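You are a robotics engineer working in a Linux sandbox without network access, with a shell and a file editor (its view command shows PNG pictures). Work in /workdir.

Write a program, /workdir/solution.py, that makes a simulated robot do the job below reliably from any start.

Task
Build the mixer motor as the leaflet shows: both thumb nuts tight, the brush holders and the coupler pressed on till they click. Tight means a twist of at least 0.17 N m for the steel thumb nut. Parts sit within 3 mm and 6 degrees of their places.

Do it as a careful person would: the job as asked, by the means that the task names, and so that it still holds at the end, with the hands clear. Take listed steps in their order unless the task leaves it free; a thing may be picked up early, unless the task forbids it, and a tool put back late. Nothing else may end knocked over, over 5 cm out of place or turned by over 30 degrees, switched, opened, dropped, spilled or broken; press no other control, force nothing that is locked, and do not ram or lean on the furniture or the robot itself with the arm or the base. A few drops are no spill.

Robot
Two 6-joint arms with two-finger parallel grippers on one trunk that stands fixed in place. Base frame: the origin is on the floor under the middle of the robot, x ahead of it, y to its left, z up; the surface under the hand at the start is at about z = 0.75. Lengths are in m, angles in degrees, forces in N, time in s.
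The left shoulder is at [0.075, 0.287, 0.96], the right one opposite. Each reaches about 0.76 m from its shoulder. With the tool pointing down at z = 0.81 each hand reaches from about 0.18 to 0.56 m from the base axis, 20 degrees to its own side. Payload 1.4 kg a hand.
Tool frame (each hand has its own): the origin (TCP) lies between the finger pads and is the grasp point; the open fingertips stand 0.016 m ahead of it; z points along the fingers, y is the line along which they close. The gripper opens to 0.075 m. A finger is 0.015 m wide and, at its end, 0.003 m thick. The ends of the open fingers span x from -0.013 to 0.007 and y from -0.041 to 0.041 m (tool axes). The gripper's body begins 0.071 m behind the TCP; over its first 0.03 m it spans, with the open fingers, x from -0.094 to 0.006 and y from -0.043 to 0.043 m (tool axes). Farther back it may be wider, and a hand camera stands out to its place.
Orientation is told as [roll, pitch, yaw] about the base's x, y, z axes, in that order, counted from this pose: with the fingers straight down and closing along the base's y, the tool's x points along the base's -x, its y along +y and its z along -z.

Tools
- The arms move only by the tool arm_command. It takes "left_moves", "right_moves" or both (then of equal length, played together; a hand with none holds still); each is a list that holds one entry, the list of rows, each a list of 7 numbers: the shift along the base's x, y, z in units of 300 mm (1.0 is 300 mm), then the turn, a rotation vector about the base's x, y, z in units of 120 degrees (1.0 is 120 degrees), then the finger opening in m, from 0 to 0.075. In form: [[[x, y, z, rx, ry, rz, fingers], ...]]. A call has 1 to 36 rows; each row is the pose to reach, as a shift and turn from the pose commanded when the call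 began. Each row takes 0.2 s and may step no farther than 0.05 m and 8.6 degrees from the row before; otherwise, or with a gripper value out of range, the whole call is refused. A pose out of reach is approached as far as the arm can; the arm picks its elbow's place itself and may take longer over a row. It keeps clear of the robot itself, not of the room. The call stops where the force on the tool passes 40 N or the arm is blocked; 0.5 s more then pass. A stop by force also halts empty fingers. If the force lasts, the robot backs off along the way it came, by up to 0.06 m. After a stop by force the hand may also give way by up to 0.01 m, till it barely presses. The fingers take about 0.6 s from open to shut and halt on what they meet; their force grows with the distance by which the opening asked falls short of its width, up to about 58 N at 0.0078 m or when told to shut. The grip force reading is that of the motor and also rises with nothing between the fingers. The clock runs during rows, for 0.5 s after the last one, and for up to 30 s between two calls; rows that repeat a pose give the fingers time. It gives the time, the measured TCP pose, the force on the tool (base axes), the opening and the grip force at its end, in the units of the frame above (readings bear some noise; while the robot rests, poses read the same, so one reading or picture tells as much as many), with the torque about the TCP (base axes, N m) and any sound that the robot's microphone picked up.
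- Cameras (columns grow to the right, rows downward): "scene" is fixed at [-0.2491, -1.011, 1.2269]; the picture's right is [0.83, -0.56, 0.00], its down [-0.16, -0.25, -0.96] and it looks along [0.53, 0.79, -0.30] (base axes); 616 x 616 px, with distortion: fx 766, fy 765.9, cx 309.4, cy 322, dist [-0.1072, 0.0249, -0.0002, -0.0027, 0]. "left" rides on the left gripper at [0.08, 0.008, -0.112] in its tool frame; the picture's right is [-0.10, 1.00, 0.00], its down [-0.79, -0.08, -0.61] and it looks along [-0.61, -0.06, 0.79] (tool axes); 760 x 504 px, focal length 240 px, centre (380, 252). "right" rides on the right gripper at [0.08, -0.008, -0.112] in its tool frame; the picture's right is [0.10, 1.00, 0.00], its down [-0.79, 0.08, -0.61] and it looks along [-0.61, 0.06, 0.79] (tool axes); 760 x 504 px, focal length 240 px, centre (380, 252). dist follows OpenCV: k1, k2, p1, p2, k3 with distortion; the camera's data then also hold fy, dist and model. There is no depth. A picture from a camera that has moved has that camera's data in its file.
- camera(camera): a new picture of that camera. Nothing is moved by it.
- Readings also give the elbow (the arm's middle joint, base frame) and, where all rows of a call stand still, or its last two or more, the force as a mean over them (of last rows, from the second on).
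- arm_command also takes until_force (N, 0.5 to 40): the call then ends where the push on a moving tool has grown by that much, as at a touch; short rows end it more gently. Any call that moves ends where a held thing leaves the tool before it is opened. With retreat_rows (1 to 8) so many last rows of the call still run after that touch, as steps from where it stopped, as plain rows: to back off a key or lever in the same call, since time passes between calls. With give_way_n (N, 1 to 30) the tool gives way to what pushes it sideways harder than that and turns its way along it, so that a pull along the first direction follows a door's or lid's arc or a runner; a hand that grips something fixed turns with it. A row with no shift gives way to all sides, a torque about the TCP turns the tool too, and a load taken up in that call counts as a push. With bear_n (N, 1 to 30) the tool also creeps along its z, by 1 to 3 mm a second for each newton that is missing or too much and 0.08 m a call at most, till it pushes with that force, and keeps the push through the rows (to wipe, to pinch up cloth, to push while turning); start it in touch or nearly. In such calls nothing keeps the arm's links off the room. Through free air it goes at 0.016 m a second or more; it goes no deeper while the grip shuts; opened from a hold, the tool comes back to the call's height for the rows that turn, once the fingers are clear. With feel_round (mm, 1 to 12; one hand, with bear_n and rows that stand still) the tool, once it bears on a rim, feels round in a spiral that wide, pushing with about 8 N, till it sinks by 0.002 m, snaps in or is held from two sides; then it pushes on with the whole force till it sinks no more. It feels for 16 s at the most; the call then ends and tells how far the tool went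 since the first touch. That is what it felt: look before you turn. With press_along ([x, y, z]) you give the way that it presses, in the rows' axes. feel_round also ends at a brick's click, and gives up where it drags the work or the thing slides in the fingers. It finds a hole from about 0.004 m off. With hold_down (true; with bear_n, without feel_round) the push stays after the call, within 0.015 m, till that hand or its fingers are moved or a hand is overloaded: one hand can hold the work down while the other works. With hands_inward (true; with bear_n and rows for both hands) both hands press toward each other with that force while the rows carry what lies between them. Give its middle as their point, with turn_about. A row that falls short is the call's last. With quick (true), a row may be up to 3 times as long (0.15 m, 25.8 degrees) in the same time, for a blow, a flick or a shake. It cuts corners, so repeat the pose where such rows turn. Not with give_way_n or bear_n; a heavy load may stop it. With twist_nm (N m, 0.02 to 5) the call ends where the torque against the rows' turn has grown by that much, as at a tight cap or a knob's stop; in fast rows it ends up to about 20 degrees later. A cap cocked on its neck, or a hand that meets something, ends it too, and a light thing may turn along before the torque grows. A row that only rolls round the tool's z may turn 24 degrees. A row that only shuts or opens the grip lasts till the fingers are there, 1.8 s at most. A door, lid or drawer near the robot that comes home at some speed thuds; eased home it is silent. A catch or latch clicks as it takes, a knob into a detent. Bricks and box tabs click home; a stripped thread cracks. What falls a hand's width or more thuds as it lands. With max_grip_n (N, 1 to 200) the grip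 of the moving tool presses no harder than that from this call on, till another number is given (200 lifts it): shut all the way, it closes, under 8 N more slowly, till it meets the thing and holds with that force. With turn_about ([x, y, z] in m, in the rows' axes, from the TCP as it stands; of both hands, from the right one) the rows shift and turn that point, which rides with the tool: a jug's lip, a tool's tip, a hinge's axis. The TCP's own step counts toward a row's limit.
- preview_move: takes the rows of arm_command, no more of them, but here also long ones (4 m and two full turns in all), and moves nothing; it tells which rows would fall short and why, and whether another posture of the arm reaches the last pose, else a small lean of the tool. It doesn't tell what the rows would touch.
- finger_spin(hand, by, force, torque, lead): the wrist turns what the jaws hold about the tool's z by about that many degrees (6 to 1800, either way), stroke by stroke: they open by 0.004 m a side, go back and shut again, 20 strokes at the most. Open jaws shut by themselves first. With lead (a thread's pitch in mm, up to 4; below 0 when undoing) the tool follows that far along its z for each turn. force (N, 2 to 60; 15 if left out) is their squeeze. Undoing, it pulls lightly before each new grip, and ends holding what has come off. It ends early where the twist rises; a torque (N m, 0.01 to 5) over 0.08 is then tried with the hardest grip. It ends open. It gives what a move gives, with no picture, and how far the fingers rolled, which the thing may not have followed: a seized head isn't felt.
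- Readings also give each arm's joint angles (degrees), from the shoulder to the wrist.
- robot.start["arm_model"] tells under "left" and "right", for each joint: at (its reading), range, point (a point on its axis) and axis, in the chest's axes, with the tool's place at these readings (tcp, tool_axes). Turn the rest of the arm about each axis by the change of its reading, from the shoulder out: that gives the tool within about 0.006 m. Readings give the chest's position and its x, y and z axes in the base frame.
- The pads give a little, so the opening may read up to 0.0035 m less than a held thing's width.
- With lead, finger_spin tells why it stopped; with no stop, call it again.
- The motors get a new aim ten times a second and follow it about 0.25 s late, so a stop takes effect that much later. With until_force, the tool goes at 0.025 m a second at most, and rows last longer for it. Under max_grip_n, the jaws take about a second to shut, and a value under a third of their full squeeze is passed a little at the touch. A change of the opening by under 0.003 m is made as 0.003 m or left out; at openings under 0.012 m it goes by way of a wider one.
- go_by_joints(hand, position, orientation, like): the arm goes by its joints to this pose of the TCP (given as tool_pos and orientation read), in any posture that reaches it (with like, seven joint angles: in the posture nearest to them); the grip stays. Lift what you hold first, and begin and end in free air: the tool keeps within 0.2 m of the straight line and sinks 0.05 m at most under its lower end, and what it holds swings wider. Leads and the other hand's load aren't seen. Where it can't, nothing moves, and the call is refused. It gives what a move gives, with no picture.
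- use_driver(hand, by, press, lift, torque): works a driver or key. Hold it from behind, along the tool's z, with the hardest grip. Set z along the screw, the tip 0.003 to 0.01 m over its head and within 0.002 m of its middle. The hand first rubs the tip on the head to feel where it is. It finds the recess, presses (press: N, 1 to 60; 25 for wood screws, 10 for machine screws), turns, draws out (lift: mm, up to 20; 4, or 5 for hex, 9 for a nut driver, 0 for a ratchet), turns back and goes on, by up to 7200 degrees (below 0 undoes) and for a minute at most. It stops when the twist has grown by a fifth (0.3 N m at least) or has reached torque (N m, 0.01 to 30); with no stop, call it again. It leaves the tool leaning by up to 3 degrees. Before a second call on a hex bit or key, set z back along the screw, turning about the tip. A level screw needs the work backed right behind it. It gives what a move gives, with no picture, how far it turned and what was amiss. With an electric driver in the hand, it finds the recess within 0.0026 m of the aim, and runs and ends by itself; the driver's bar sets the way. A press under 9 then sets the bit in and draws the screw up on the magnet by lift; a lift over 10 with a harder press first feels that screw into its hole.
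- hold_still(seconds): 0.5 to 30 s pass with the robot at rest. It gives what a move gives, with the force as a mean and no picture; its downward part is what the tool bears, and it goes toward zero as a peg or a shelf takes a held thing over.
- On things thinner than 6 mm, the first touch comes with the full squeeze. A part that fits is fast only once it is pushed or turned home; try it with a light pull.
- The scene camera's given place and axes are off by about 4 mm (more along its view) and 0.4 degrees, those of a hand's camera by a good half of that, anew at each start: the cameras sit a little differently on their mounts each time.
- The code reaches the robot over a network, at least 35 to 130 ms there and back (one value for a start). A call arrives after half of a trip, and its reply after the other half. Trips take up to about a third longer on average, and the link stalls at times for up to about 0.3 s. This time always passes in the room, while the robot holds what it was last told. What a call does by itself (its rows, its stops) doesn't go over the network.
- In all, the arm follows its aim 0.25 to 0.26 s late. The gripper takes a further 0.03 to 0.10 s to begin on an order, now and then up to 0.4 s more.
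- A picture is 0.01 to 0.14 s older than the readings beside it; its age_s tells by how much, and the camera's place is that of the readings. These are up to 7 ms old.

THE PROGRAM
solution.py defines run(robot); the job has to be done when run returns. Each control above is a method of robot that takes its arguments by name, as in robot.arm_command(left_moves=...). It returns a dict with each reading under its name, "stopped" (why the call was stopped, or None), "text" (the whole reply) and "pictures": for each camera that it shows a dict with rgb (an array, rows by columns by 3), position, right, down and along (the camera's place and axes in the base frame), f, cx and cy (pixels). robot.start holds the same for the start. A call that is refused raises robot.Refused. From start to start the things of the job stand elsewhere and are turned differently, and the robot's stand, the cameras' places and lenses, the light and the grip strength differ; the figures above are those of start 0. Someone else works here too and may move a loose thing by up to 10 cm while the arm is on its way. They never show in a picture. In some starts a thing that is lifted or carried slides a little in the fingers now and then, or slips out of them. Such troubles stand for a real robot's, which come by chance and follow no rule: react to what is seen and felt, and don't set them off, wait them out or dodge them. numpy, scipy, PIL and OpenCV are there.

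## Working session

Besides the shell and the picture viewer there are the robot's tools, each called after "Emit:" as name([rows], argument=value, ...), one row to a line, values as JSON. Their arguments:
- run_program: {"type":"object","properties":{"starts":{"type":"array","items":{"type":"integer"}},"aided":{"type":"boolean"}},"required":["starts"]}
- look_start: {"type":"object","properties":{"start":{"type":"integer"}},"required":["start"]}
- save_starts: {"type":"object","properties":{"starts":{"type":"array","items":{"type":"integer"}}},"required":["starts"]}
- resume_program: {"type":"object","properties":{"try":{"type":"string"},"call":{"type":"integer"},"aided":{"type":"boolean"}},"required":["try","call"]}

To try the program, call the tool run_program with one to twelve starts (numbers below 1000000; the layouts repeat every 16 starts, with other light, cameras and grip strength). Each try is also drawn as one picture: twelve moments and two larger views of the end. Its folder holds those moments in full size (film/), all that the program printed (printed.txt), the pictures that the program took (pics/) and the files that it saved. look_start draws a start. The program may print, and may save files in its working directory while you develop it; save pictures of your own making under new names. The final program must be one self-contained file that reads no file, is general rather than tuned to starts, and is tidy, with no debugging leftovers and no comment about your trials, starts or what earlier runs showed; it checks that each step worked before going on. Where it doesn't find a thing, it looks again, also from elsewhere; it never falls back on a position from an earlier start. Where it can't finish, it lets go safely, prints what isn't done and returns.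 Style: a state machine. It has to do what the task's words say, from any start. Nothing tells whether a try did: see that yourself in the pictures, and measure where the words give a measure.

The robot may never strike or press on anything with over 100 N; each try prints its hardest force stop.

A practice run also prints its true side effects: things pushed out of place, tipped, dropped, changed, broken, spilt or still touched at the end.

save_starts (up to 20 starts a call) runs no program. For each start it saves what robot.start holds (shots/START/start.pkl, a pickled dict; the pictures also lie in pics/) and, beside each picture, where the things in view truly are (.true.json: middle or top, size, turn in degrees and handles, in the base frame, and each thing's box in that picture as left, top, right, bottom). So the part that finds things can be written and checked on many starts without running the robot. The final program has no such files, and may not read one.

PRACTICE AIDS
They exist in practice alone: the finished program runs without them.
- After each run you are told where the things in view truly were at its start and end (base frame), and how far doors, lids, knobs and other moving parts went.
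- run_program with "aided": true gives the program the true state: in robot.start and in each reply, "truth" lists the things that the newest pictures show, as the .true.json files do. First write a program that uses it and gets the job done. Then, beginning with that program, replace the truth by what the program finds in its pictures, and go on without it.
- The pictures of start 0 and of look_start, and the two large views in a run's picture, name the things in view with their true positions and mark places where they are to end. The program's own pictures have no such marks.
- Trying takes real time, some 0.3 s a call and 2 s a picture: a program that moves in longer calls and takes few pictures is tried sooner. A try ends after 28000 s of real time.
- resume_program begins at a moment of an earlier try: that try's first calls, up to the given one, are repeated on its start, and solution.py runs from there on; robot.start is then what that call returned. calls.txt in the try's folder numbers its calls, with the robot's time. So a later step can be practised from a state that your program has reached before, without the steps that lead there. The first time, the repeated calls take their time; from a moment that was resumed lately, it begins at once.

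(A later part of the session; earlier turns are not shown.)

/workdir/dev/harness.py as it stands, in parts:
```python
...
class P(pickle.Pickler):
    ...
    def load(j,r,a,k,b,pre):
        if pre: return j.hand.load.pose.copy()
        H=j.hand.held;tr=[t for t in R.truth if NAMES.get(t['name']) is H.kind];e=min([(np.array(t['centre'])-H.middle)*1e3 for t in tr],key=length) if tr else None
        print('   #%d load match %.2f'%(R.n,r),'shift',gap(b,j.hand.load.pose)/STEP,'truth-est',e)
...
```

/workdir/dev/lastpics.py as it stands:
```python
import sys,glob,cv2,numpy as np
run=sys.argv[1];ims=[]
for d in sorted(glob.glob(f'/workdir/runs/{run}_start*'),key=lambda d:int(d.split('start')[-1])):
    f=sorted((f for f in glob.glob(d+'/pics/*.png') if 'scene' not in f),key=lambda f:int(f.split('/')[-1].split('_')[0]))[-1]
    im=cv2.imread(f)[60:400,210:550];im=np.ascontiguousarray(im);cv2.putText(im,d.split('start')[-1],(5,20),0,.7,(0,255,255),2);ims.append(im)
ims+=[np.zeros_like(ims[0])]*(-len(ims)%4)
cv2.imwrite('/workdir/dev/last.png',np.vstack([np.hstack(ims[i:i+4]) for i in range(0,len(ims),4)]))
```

View /workdir/dev/last.png

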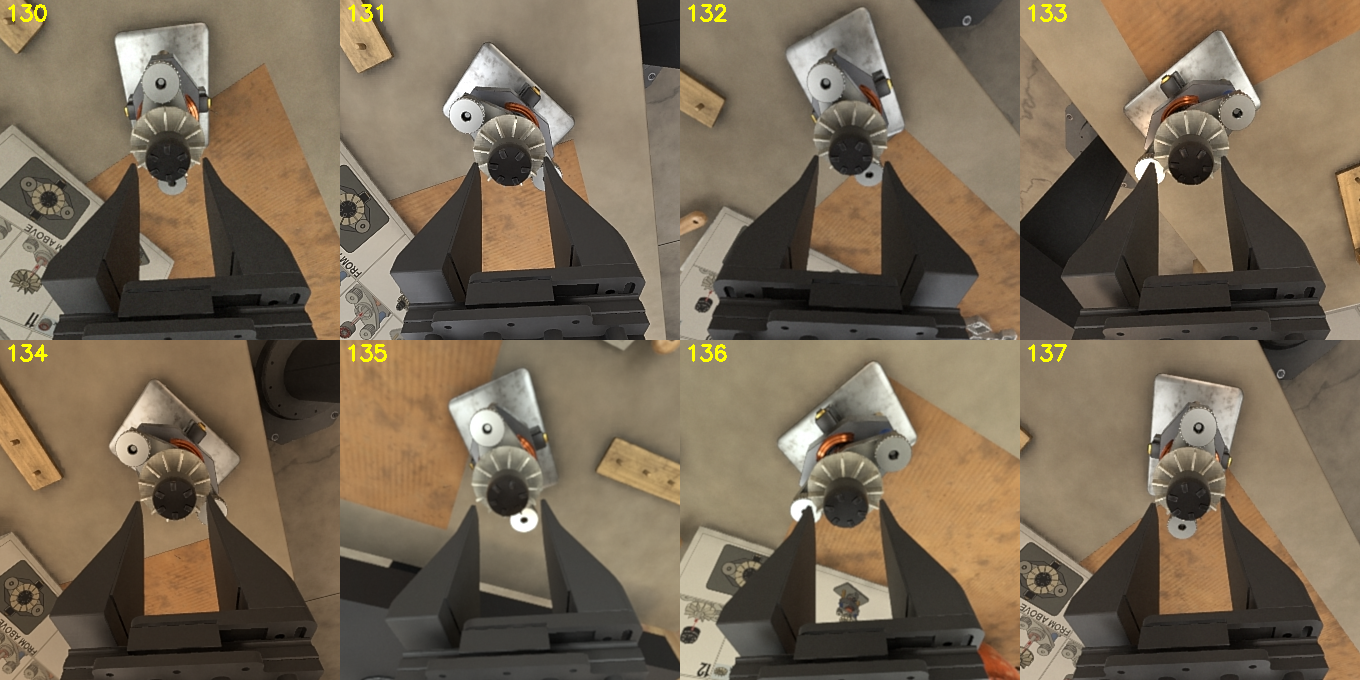

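View /workdir/runs/047_start133/film.png

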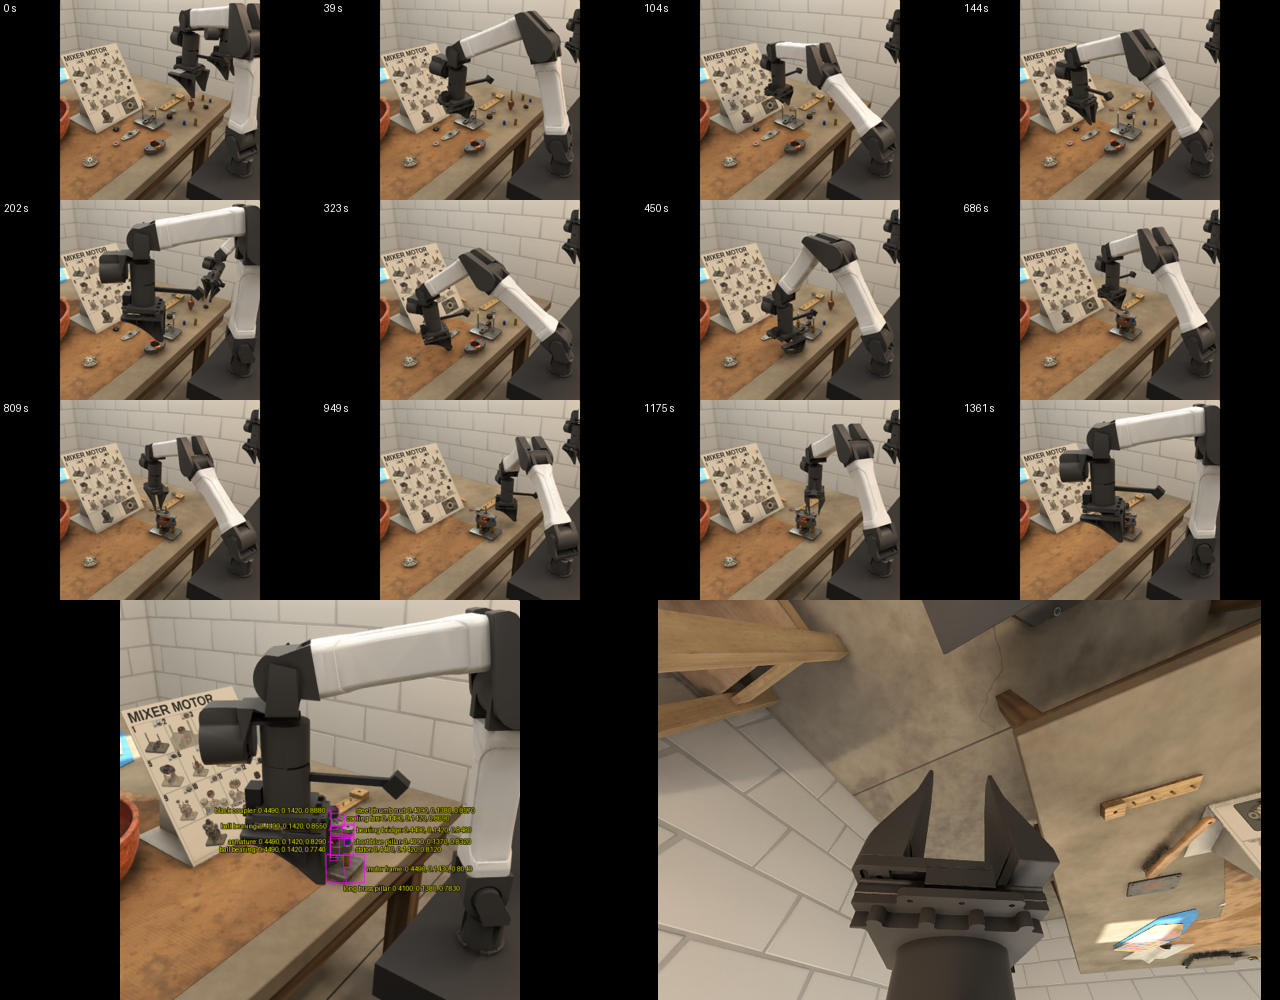

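Emit:
run_program(starts=[138,139,140,141,142,143,144,145])

```text
start 138: the program ran to its end; ended at 1343 s after 811 calls; force stops 0; side effects: none; picture: runs/048_start138/film.png
truly, at the start (base frame, m): motor frame middle [0.524, -0.036, 0.804], turned -95.0 degrees; ball bearing middle [0.359, -0.032, 0.755], turned 46.0 degrees; ball bearing middle [0.407, -0.25, 0.755], turned -153.0 degrees; long brass pillar middle [0.443, -0.056, 0.769], turned 112.0 degrees; short blue pillar middle [0.624, -0.318, 0.76], turned 142.0 degrees; long brass pillar middle [0.462, -0.185, 0.769], turned -164.0 degrees; short blue pillar middle [0.608, -0.054, 0.76], turned -127.0 degrees; stator middle [0.518, 0.242, 0.766], turned -148.0 degrees; armature middle [0.341, -0.265, 0.811], turned 119.0 degrees; bearing bridge middle [0.384, 0.049, 0.756], turned 152.0 degrees; cooling fan middle [0.583, 0.121, 0.759], turned -62.0 degrees; brush holder middle [0.468, 0.07, 0.758], turned -168.0 degrees; steel thumb nut middle [0.539, -0.451, 0.757], turned -70.0 degrees; brush holder middle [0.396, -0.107, 0.758], turned -114.0 degrees; steel thumb nut middle [0.492, -0.302, 0.757], turned 178.0 degrees; black coupler middle [0.358, 0.126, 0.759], turned 46.0 degrees
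truly, at the end (base frame, m): motor frame middle [0.4, -0.107, 0.804], turned -134.0 degrees; ball bearing middle [0.399, -0.107, 0.774], turned 86.0 degrees; ball bearing middle [0.399, -0.107, 0.855], turned -152.0 degrees; long brass pillar middle [0.372, -0.135, 0.783], turned 113.0 degrees; short blue pillar middle [0.427, -0.079, 0.832], turned 156.0 degrees; long brass pillar middle [0.428, -0.079, 0.783], turned -163.0 degrees; short blue pillar middle [0.372, -0.135, 0.832], turned -120.0 degrees; stator middle [0.399, -0.107, 0.812], turned -134.0 degrees; armature middle [0.4, -0.107, 0.829], turned 118.0 degrees; bearing bridge middle [0.399, -0.107, 0.848], turned -135.0 degrees; cooling fan middle [0.4, -0.107, 0.869], turned -134.0 degrees; brush holder middle [0.42, -0.127, 0.783], turned 46.0 degrees; steel thumb nut middle [0.427, -0.078, 0.857], turned -25.0 degrees; brush holder middle [0.38, -0.088, 0.782], turned -133.0 degrees; steel thumb nut middle [0.372, -0.136, 0.857], turned 133.0 degrees; black coupler middle [0.4, -0.107, 0.888], turned 41.0 degrees
The motor is built.

start 139: the program ran to its end; ended at 1325 s after 767 calls; force stops 0; side effects: none; picture: runs/048_start139/film.png
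truly, at the start (base frame, m): motor frame middle [0.502, -0.035, 0.804], turned 82.0 degrees; ball bearing middle [0.32, -0.027, 0.755], turned -135.0 degrees; ball bearing middle [0.411, -0.019, 0.755], turned 130.0 degrees; long brass pillar middle [0.369, -0.422, 0.769], turned 37.0 degrees; short blue pillar middle [0.506, -0.377, 0.76], turned -49.0 degrees; long brass pillar middle [0.339, -0.085, 0.769], turned 83.0 degrees; short blue pillar middle [0.363, -0.305, 0.76], turned -158.0 degrees; stator middle [0.47, 0.129, 0.766], turned -1.0 degrees; armature middle [0.417, -0.265, 0.811], turned 33.0 degrees; bearing bridge middle [0.279, -0.151, 0.756], turned -95.0 degrees; cooling fan middle [0.488, 0.221, 0.759], turned 92.0 degrees; brush holder middle [0.36, 0.083, 0.758], turned 69.0 degrees; steel thumb nut middle [0.387, -0.095, 0.757], turned -3.0 degrees; brush holder middle [0.376, -0.194, 0.758], turned 8.0 degrees; steel thumb nut middle [0.574, -0.265, 0.757], turned -71.0 degrees; black coupler middle [0.376, 0.218, 0.759], turned -81.0 degrees
truly, at the end (base frame, m): motor frame middle [0.393, 0.027, 0.804], turned 58.0 degrees; ball bearing middle [0.393, 0.026, 0.855], turned 133.0 degrees; ball bearing middle [0.392, 0.027, 0.774], turned 117.0 degrees; long brass pillar middle [0.372, -0.007, 0.783], turned 62.0 degrees; short blue pillar middle [0.371, -0.007, 0.832], turned -129.0 degrees; stator middle [0.392, 0.027, 0.812], turned 58.0 degrees; armature middle [0.392, 0.026, 0.829], turned 77.0 degrees; bearing bridge middle [0.393, 0.026, 0.848], turned -123.0 degrees; cooling fan middle [0.392, 0.026, 0.869], turned 91.0 degrees; brush holder middle [0.369, 0.042, 0.783], turned 58.0 degrees; steel thumb nut middle [0.371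, -0.007, 0.857], turned 109.0 degrees; brush holder middle [0.416, 0.012, 0.783], turned -122.0 degrees; steel thumb nut middle [0.414, 0.06, 0.857], turned 71.0 degrees; black coupler middle [0.392, 0.026, 0.888], turned -40.0 degrees; peg board middle [0.495, -0.225, 0.761], turned -90.0 degrees; casing middle [0.562, 0.59, 0.759], turned -95.0 degrees
Setback in PICK: the bearing does not lie as it was thought to
The motor is built.

start 140: the program ran to its end; ended at 1329 s after 745 calls; force stops 0; side effects: none; picture: runs/048_start140/film.png
truly, at the start (base frame, m): motor frame middle [0.516, 0.033, 0.804], turned -153.0 degrees; ball bearing middle [0.404, 0.051, 0.755], turned -144.0 degrees; ball bearing middle [0.348, 0.275, 0.755], turned -97.0 degrees; long brass pillar middle [0.385, -0.009, 0.769], turned 49.0 degrees; short blue pillar middle [0.579, -0.261, 0.76], turned -44.0 degrees; long brass pillar middle [0.509, -0.08, 0.777], turned 103.0 degrees; short blue pillar middle [0.579, -0.181, 0.76], turned 61.0 degrees; stator middle [0.473, 0.186, 0.766], turned 31.0 degrees; armature middle [0.46, -0.269, 0.811], turned 105.0 degrees; bearing bridge middle [0.446, 0.285, 0.756], turned -162.0 degrees; cooling fan middle [0.549, 0.303, 0.759], turned 7.0 degrees; brush holder middle [0.59, -0.341, 0.758], turned 163.0 degrees; steel thumb nut middle [0.336, -0.008, 0.757], turned -71.0 degrees; brush holder middle [0.378, -0.316, 0.758], turned 91.0 degrees; steel thumb nut middle [0.372, -0.098, 0.757], turned 129.0 degrees; black coupler middle [0.36, 0.113, 0.759], turned -62.0 degrees
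truly, at the end (base frame, m): motor frame middle [0.402, 0.027, 0.804], turned -123.0 degrees; ball bearing middle [0.402, 0.027, 0.774], turned 48.0 degrees; ball bearing middle [0.402, 0.027, 0.855], turned -93.0 degrees; long brass pillar middle [0.381, -0.006, 0.783], turned 69.0 degrees; short blue pillar middle [0.381, -0.006, 0.832], turned -16.0 degrees; long brass pillar middle [0.425, 0.061, 0.783], turned 139.0 degrees; short blue pillar middle [0.425, 0.06, 0.832], turned 126.0 degrees; stator middle [0.402, 0.027, 0.812], turned 57.0 degrees; armature middle [0.402, 0.027, 0.829], turned 173.0 degrees; bearing bridge middle [0.403, 0.027, 0.848], turned -123.0 degrees; cooling fan middle [0.402, 0.026, 0.869], turned -4.0 degrees; brush holder middle [0.426, 0.012, 0.782], turned -123.0 degrees; steel thumb nut middle [0.381, -0.007, 0.857], turned -169.0 degrees; brush holder middle [0.379, 0.042, 0.783], turned 57.0 degrees; steel thumb nut middle [0.424, 0.06, 0.857], turned -42.0 degrees; black coupler middle [0.402, 0.027, 0.888], turned -63.0 degrees
The motor is built.

start 141: the program ran to its end; ended at 1222 s after 706 calls; force stops 0; side effects: none; picture: runs/048_start141/film.png
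truly, at the start (base frame, m): motor frame middle [0.419, 0.103, 0.804], turned -96.0 degrees; ball bearing middle [0.259, 0.059, 0.755], turned 102.0 degrees; ball bearing middle [0.313, 0.04, 0.755], turned -39.0 degrees; long brass pillar middle [0.509, 0.135, 0.769], turned 95.0 degrees; short blue pillar middle [0.326, 0.25, 0.76], turned -145.0 degrees; long brass pillar middle [0.504, 0.049, 0.769], turned 107.0 degrees; short blue pillar middle [0.495, -0.328, 0.76], turned -175.0 degrees; stator middle [0.207, 0.166, 0.766], turned -143.0 degrees; armature middle [0.375, -0.057, 0.811], turned -110.0 degrees; bearing bridge middle [0.384, 0.269, 0.756], turned -93.0 degrees; cooling fan middle [0.304, 0.326, 0.759], turned -160.0 degrees; brush holder middle [0.393, -0.268, 0.758], turned 15.0 degrees; steel thumb nut middle [0.233, -0.128, 0.757], turned 45.0 degrees; brush holder middle [0.249, -0.288, 0.758], turned -100.0 degrees; steel thumb nut middle [0.509, -0.142, 0.757], turned -73.0 degrees; black coupler middle [0.296, 0.125, 0.759], turned -178.0 degrees
truly, at the end (base frame, m): motor frame middle [0.381, 0.067, 0.804], turned -119.0 degrees; ball bearing middle [0.382, 0.067, 0.855], turned 93.0 degrees; ball bearing middle [0.382, 0.068, 0.774], turned 165.0 degrees; short blue pillar middle [0.362, 0.032, 0.832], turned 151.0 degrees; long brass pillar middle [0.362, 0.032, 0.783], turned 90.0 degrees; stator middle [0.381, 0.067, 0.812], turned -119.0 degrees; armature middle [0.382, 0.067, 0.829], turned -108.0 degrees; bearing bridge middle [0.382, 0.067, 0.848], turned -119.0 degrees; cooling fan middle [0.382, 0.067, 0.869], turned 180.0 degrees; brush holder middle [0.357, 0.081, 0.782], turned 61.0 degrees; steel thumb nut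 middle [0.362, 0.032, 0.857], turned -16.0 degrees; brush holder middle [0.406, 0.054, 0.782], turned -120.0 degrees; steel thumb nut middle [0.401, 0.102, 0.857], turned -54.0 degrees; black coupler middle [0.382, 0.067, 0.888], turned 178.0 degrees; casing middle [0.512, 0.69, 0.759], turned -95.0 degrees; peg board middle [0.445, -0.125, 0.761], turned -90.0 degrees
The motor is built.

start 142: the program ran to its end; ended at 1439 s after 795 calls; force stops 0; side effects: none; picture: runs/048_start142/film.png
truly, at the start (base frame, m): motor frame middle [0.495, 0.077, 0.804], turned 29.0 degrees; ball bearing middle [0.44, 0.366, 0.755], turned -9.0 degrees; ball bearing middle [0.363, 0.405, 0.755], turned -134.0 degrees; long brass pillar middle [0.342, 0.038, 0.769], turned 152.0 degrees; short blue pillar middle [0.476, -0.244, 0.76], turned 31.0 degrees; long brass pillar middle [0.508, -0.312, 0.769], turned -40.0 degrees; short blue pillar middle [0.486, -0.15, 0.76], turned -46.0 degrees; stator middle [0.568, 0.231, 0.766], turned -81.0 degrees; armature middle [0.35, -0.147, 0.811], turned 31.0 degrees; bearing bridge middle [0.449, 0.267, 0.756], turned 122.0 degrees; cooling fan middle [0.548, 0.372, 0.759], turned -32.0 degrees; brush holder middle [0.442, -0.031, 0.758], turned -58.0 degrees; steel thumb nut middle [0.353, 0.151, 0.757], turned 155.0 degrees; brush holder middle [0.602, -0.075, 0.758], turned 53.0 degrees; steel thumb nut middle [0.412, -0.262, 0.757], turned -131.0 degrees; black coupler middle [0.617, 0.451, 0.759], turned 157.0 degrees
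truly, at the end (base frame, m): motor frame middle [0.399, -0.001, 0.804], turned 55.0 degrees; ball bearing middle [0.4, 0.0, 0.774], turned 5.0 degrees; ball bearing middle [0.399, -0.001, 0.855], turned -138.0 degrees; long brass pillar middle [0.423, 0.032, 0.783], turned 89.0 degrees; short blue pillar middle [0.376, -0.033, 0.832], turned -68.0 degrees; long brass pillar middle [0.376, -0.033, 0.783], turned -19.0 degrees; short blue pillar middle [0.422, 0.032, 0.832], turned 62.0 degrees; stator middle [0.399, 0.0, 0.812], turned -125.0 degrees; armature middle [0.399, -0.001, 0.829], turned 97.0 degrees; bearing bridge middle [0.399, -0.001, 0.848], turned -125.0 degrees; cooling fan middle [0.4, 0.0, 0.869], turned -39.0 degrees; brush holder middle [0.377, 0.016, 0.783], turned 55.0 degrees; steel thumb nut middle [0.376, -0.033, 0.857], turned 71.0 degrees; brush holder middle [0.422, -0.017, 0.782], turned 55.0 degrees; steel thumb nut middle [0.422, 0.032, 0.857], turned 52.0 degrees; black coupler middle [0.399, -0.001, 0.888], turned -132.0 degrees
The motor is built.

start 143: the program ran to its end; ended at 1373 s after 725 calls; force stops 0; side effects: none; picture: runs/048_start143/film.png
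truly, at the start (base frame, m): motor frame middle [0.28, -0.198, 0.804], turned -135.0 degrees; ball bearing middle [0.535, 0.158, 0.755], turned 96.0 degrees; ball bearing middle [0.494, 0.209, 0.755], turned -37.0 degrees; long brass pillar middle [0.353, 0.037, 0.769], turned -39.0 degrees; short blue pillar middle [0.405, 0.015, 0.76], turned -28.0 degrees; long brass pillar middle [0.385, -0.221, 0.769], turned 151.0 degrees; short blue pillar middle [0.495, 0.035, 0.76], turned 178.0 degrees; stator middle [0.503, 0.321, 0.766], turned 24.0 degrees; armature middle [0.354, -0.02, 0.811], turned 76.0 degrees; bearing bridge middle [0.373, 0.251, 0.756], turned 161.0 degrees; cooling fan middle [0.367, 0.453, 0.759], turned 108.0 degrees; brush holder middle [0.505, 0.094, 0.758], turned 147.0 degrees; steel thumb nut middle [0.55, -0.149, 0.757], turned -103.0 degrees; brush holder middle [0.272, 0.058, 0.758], turned -53.0 degrees; steel thumb nut middle [0.542, 0.008, 0.757], turned -146.0 degrees; black coupler middle [0.411, 0.161, 0.759], turned -159.0 degrees
truly, at the end (base frame, m): motor frame middle [0.309, -0.177, 0.804], turned -131.0 degrees; ball bearing middle [0.309, -0.176, 0.855], turned 40.0 degrees; ball bearing middle [0.308, -0.176, 0.774], turned -15.0 degrees; long brass pillar middle [0.336, -0.146, 0.783], turned -56.0 degrees; short blue pillar middle [0.336, -0.146, 0.832], turned -41.0 degrees; long brass pillar middle [0.283, -0.206, 0.783], turned 130.0 degrees; short blue pillar middle [0.282, -0.206, 0.832], turned 169.0 degrees; stator middle [0.309, -0.176, 0.812], turned 48.0 degrees; armature middle [0.308, -0.176, 0.829], turned 80.0 degrees; bearing bridge middle [0.309, -0.176, 0.848], turned -132.0 degrees; cooling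 fan middle [0.308, -0.176, 0.869], turned 49.0 degrees; brush holder middle [0.288, -0.158, 0.783], turned -131.0 degrees; steel thumb nut middle [0.335, -0.147, 0.857], turned 88.0 degrees; brush holder middle [0.33, -0.195, 0.783], turned 49.0 degrees; steel thumb nut middle [0.282, -0.207, 0.857], turned -6.0 degrees; black coupler middle [0.308, -0.176, 0.888], turned 99.0 degrees
The motor is built.

start 144: the program ran to its end; ended at 1320 s after 767 calls; force stops 0; side effects: none; picture: runs/048_start144/film.png
truly, at the start (base frame, m): motor frame middle [0.485, 0.047, 0.804], turned -96.0 degrees; ball bearing middle [0.401, 0.122, 0.755], turned -180.0 degrees; ball bearing middle [0.455, -0.065, 0.755], turned 107.0 degrees; long brass pillar middle [0.404, -0.007, 0.769], turned -178.0 degrees; short blue pillar middle [0.454, -0.191, 0.76], turned 66.0 degrees; long brass pillar middle [0.342, -0.148, 0.769], turned 108.0 degrees; short blue pillar middle [0.314, -0.271, 0.76], turned -60.0 degrees; stator middle [0.366, 0.348, 0.766], turned 129.0 degrees; armature middle [0.5, -0.132, 0.811], turned 93.0 degrees; bearing bridge middle [0.484, 0.2, 0.756], turned 164.0 degrees; cooling fan middle [0.486, 0.377, 0.759], turned 145.0 degrees; brush holder middle [0.593, -0.06, 0.758], turned -5.0 degrees; steel thumb nut middle [0.417, -0.36, 0.757], turned 46.0 degrees; brush holder middle [0.435, -0.288, 0.758], turned 20.0 degrees; steel thumb nut middle [0.36, -0.049, 0.757], turned -161.0 degrees; black coupler middle [0.579, 0.05, 0.759], turned 145.0 degrees
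truly, at the end (base frame, m): motor frame middle [0.396, 0.046, 0.804], turned -122.0 degrees; long brass pillar middle [0.374, 0.013, 0.783], turned -138.0 degrees; long brass pillar middle [0.417, 0.08, 0.783], turned 114.0 degrees; stator middle [0.396, 0.047, 0.812], turned 58.0 degrees; bearing bridge middle [0.396, 0.045, 0.848], turned -123.0 degrees; cooling fan middle [0.396, 0.046, 0.869], turned 150.0 degrees; brush holder middle [0.419, 0.031, 0.783], turned -123.0 degrees; steel thumb nut middle [0.417, 0.08, 0.857], turned 99.0 degrees; brush holder middle [0.372, 0.061, 0.783], turned -123.0 degrees; steel thumb nut middle [0.374, 0.012, 0.857], turned -54.0 degrees; black coupler middle [0.396, 0.046, 0.888], turned -127.0 degrees
Setback in PICK: the stator does not lie as it was thought to
The motor is built.

start 145: the program ran to its end; ended at 1364 s after 780 calls; force stops 0; side effects: none; picture: runs/048_start145/film.png
truly, at the start (base frame, m): motor frame middle [0.529, -0.022, 0.804], turned 167.0 degrees; ball bearing middle [0.399, 0.271, 0.755], turned -171.0 degrees; ball bearing middle [0.581, 0.128, 0.755], turned -88.0 degrees; long brass pillar middle [0.619, -0.279, 0.769], turned 1.0 degrees; short blue pillar middle [0.408, -0.398, 0.76], turned -12.0 degrees; long brass pillar middle [0.429, -0.119, 0.769], turned 81.0 degrees; short blue pillar middle [0.402, -0.001, 0.76], turned 80.0 degrees; stator middle [0.474, 0.169, 0.766], turned -113.0 degrees; armature middle [0.467, -0.357, 0.811], turned 171.0 degrees; bearing bridge middle [0.427, 0.382, 0.756], turned 2.0 degrees; cooling fan middle [0.341, 0.041, 0.759], turned -66.0 degrees; brush holder middle [0.483, -0.269, 0.758], turned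 138.0 degrees; steel thumb nut middle [0.446, -0.16, 0.757], turned 106.0 degrees; brush holder middle [0.6, -0.231, 0.758], turned -122.0 degrees; steel thumb nut middle [0.393, -0.239, 0.757], turned -35.0 degrees; black coupler middle [0.592, 0.268, 0.759], turned -148.0 degrees
truly, at the end (base frame, m): motor frame middle [0.417, -0.08, 0.804], turned -170.0 degrees; ball bearing middle [0.416, -0.08, 0.774], turned -31.0 degrees; ball bearing middle [0.416, -0.08, 0.855], turned -126.0 degrees; long brass pillar middle [0.457, -0.073, 0.783], turned 15.0 degrees; short blue pillar middle [0.377, -0.086, 0.832], turned 18.0 degrees; long brass pillar middle [0.377, -0.087, 0.783], turned 108.0 degrees; short blue pillar middle [0.455, -0.073, 0.832], turned 83.0 degrees; stator middle [0.416, -0.079, 0.812], turned -170.0 degrees; armature middle [0.416, -0.08, 0.829], turned -164.0 degrees; bearing bridge middle [0.416, -0.08, 0.848], turned -170.0 degrees; cooling fan middle [0.416, -0.08, 0.869], turned -82.0 degrees; brush holder middle [0.422, -0.107, 0.783], turned 10.0 degrees; steel thumb nut middle [0.377, -0.087, 0.857], turned -114.0 degrees; steel thumb nut middle [0.456, -0.073, 0.857], turned 84.0 degrees; black coupler middle [0.416, -0.08, 0.888], turned 175.0 degrees; peg board middle [0.545, -0.225, 0.761], turned -90.0 degrees
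The motor is built.
```

```bash
cd /workdir && python3 dev/lastpics.py 048; for d in runs/045_start*; do echo -n "$d: "; awk '/ twist /{a=b;b=$3} /^== .* RELEASE/{if(b!=""){printf "%s,%s  ",a,b}; a="";b=""} END{print ""}' $d/out.txt; done; ls runs/048_start144/pics | grep -c png; ls runs/048_start144/pics | grep png | tr '\n' ' ' | cut -c1-1500; cat runs/048_start144/pics/$(ls runs/048_start144/pics | grep json | sed -n 40p)
```

```text
runs/045_start122: 0.33,0.42  0.34,0.39  
runs/045_start123: 0.33,0.37  0.30,0.36  
runs/045_start124: 0.28,0.38  0.33,0.41  
runs/045_start125: 0.35,0.40  0.32,0.32  
runs/045_start126: 0.30,0.40  0.27,0.41  
runs/045_start127: 0.32,0.35  0.32,0.32  
runs/045_start128: 0.34,0.42  0.27,0.36  
runs/045_start129: 0.31,0.41  0.24,0.40  
161
000_left.png 000_right.png 000_scene.png 005_left.png 007_left.png 010_left.png 012_left.png 015_left.png 017_left.png 020_left.png 022_left.png 025_left.png 027_left.png 030_left.png 032_left.png 036_right.png 038_right.png 041_right.png 043_right.png 046_right.png 048_right.png 051_right.png 053_right.png 056_right.png 058_right.png 061_right.png 063_right.png 068_left.png 078_left.png 087_left.png 091_right.png 099_right.png 108_right.png 112_left.png 115_left.png 128_left.png 135_right.png 143_right.png 149_right.png 151_right.png 154_right.png 158_right.png 167_right.png 175_right.png 178_right.png 185_right.png 190_right.png 192_right.png 196_right.png 199_right.png 204_right.png 207_right.png 212_left.png 224_left.png 232_left.png 235_left.png 243_left.png 245_left.png 247_left.png 253_left.png 256_left.png 260_right.png 267_right.png 269_right.png 271_right.png 274_right.png 277_right.png 280_left.png 289_left.png 292_left.png 294_left.png 296_left.png 299_left.png 301_left.png 304_left.png 306_left.png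 308_left.png 310_left.png 312_left.png 314_left.png 316_left.png 319_left.png 321_left.png 323_left.png 325_left.png 332_left.png 337_left.png 340_left.png 342_left.png 345_left.png 348_right.png 355_right.png 360_right.png 363_right.png 365_right.png 367_right.png 369_right.png 371_right.png 373_right.png 375_right.png 378_right.png 380_right.png 390_right.png 392_right.png 394_right.png 396_right.png 399_right.png 401_right.png 409_right.png 412_right.png 414_right.p
{"position": [0.4367, 0.0255, 0.9162], "right": [-0.438, -0.8982, -0.0365], "down": [-0.8055, 0.3741, 0.4596], "along": [-0.3993, 0.2307, -0.8874], "f": 240.1, "cx": 380.0, "cy": 252.0, "age_s": 0.032}
```

View /workdir/dev/last.png

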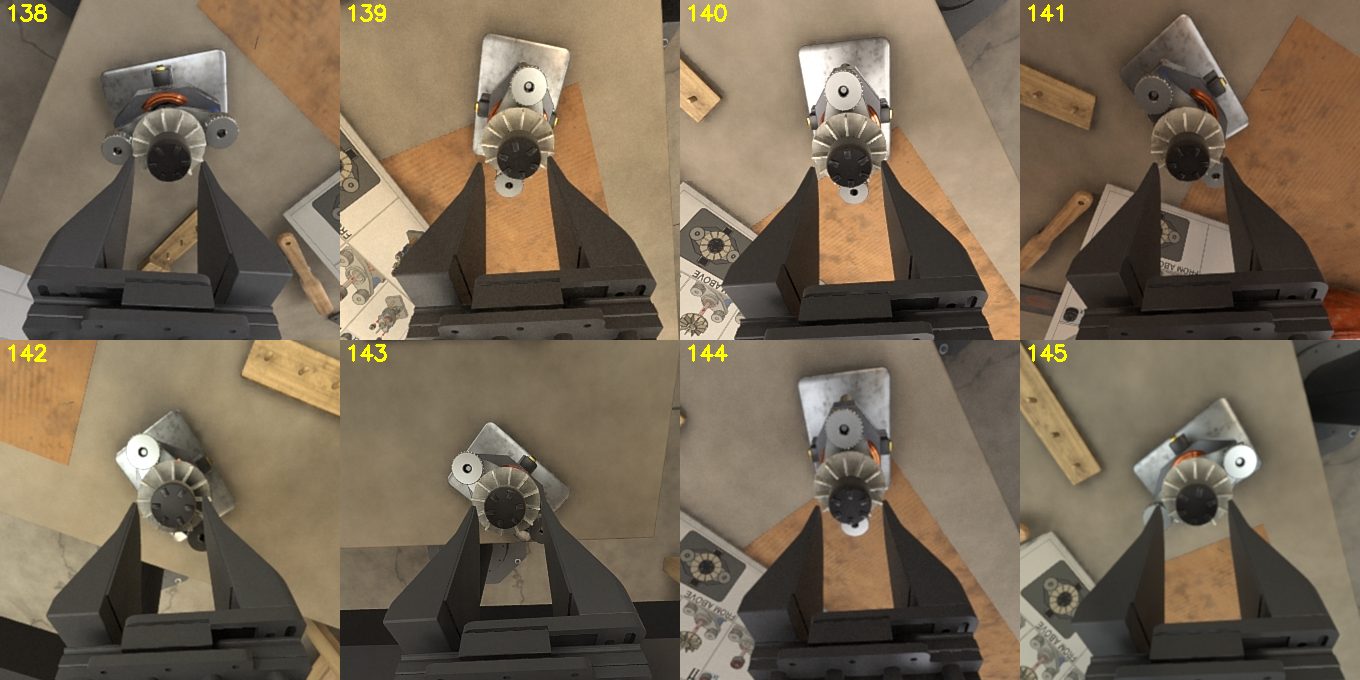

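```bash
cd /workdir && cat > dev/t49.py <<'E'
import glob,json,cv2,numpy as np
def pics(d):
    for f in sorted(glob.glob(d+'/pics/*.json'),key=lambda f:int(f.split('/')[-1].split('_')[0])):
        if 'scene' in f or 'true' in f: continue
        yield int(f.split('/')[-1].split('_')[0]),f[:-4]+'png',json.load(open(f))
def crop(f,c,p,half,n=190):
    eye=np.array(c['position']);z=p-eye;D=np.linalg.norm(z);z/=D;ex=np.cross(z,[0,0,1.]);ex/=np.linalg.norm(ex);ey=np.cross(z,ex)
    u,v=np.meshgrid(*[np.linspace(-half,half,n)]*2);X=z*D+u[...,None]*ex+v[...,None]*ey
    L=X@np.array([c['right'],c['down'],c['along']]).T;m=(c['f']*L[...,:2]/L[...,2:]+[c['cx'],c['cy']]).astype(np.float32)
    return cv2.remap(cv2.imread(f),m,None,cv2.INTER_LINEAR)
def near(d,p,dist):
    for n,f,c in pics(d):
        l=np.array([c['right'],c['down'],c['along']])@(p-c['position'])
        if l[2]>0.03 and np.linalg.norm(l)<dist and abs(l[0]/l[2])<1.2 and -.9<l[1]/l[2]<.25: yield n,f,c
def lab(im,t): cv2.putText(im,t,(3,14),0,.45,(0,255,255),1);return im
if __name__=='__main__':
    rows=[]
    for d,name,p in (('047_start132','fan',(.56,.153)),('047_start135','fan',(.196,.13)),('047_start135','hold',(.45,-.246)),('047_start135','hold',(.314,-.473)),('048_start139','bear',(.32,-.027)),('048_start139','bear',(.411,-.019)),('048_start144','stator',(.366,.348))):
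        P=np.array([*p,.758]);L=list(near('runs/'+d,P,.36))
        close=[x for x in L if x[0]>64 and np.linalg.norm(P-x[2]['position'])<.225 and abs(np.dot(P-x[2]['position'],x[2]['right']))<.035]
        n0=close[0][0] if close else 0
        if name=='fan': n0=close[-1][0] if d.endswith('135') and 0 else [x for x in close if x[0]>500][0][0]
        before=[x for x in L if x[0]<n0];after=[x for x in L if x[0]>=n0]
        sel=(before[:1]+before[-2:]+after[:4]);ims=[lab(crop(f,c,P,.12),'%s %s #%d'%(d[-3:],name,n)) for n,f,c in sel]
        rows.append(np.hstack(ims+[np.zeros_like(ims[0])]*(7-len(ims))))
    cv2.imwrite('dev/a.png',np.vstack(rows))
E
python3 dev/t49.py
```

```text
(no output)
```

View /workdir/dev/a.png

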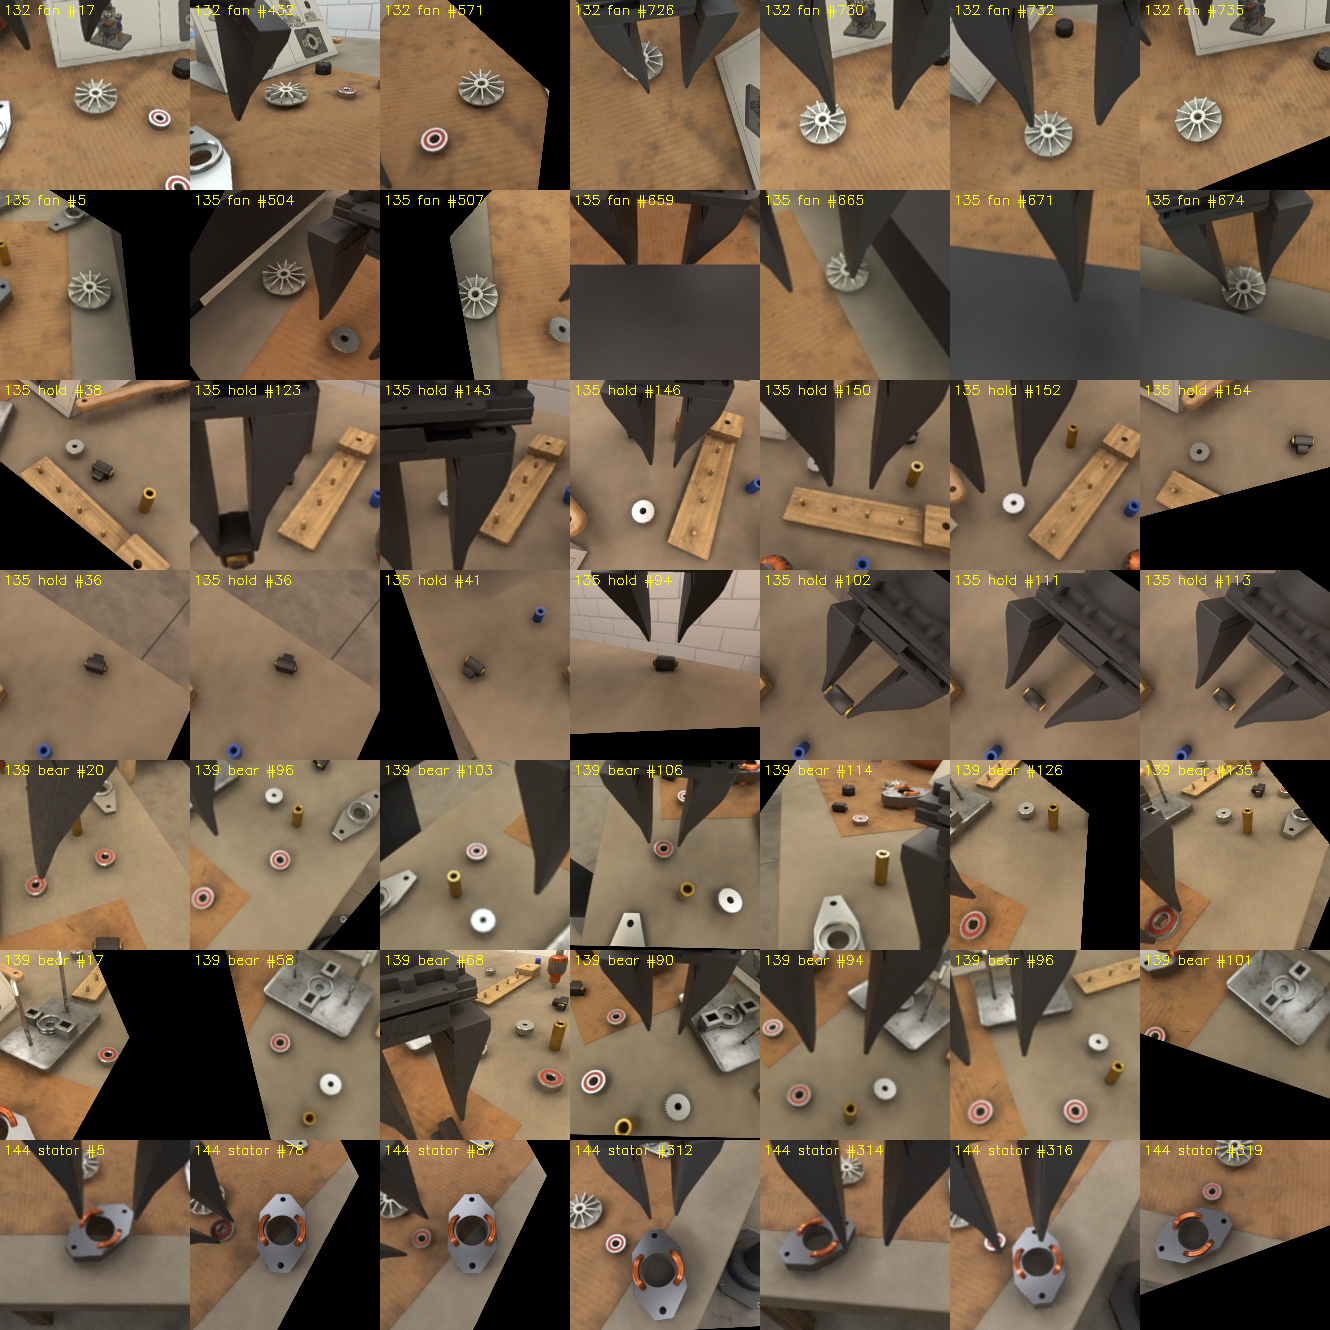

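```bash
cd /workdir && cmp solution.py dev/solution_047.py && echo same && wc -l solution.py && python3 -c "import solution; print(callable(solution.run))" && grep -nE "open\(|pickle|np\.load|imread|imwrite|truth" solution.py | head
```

```text
same
2633 solution.py
True
```

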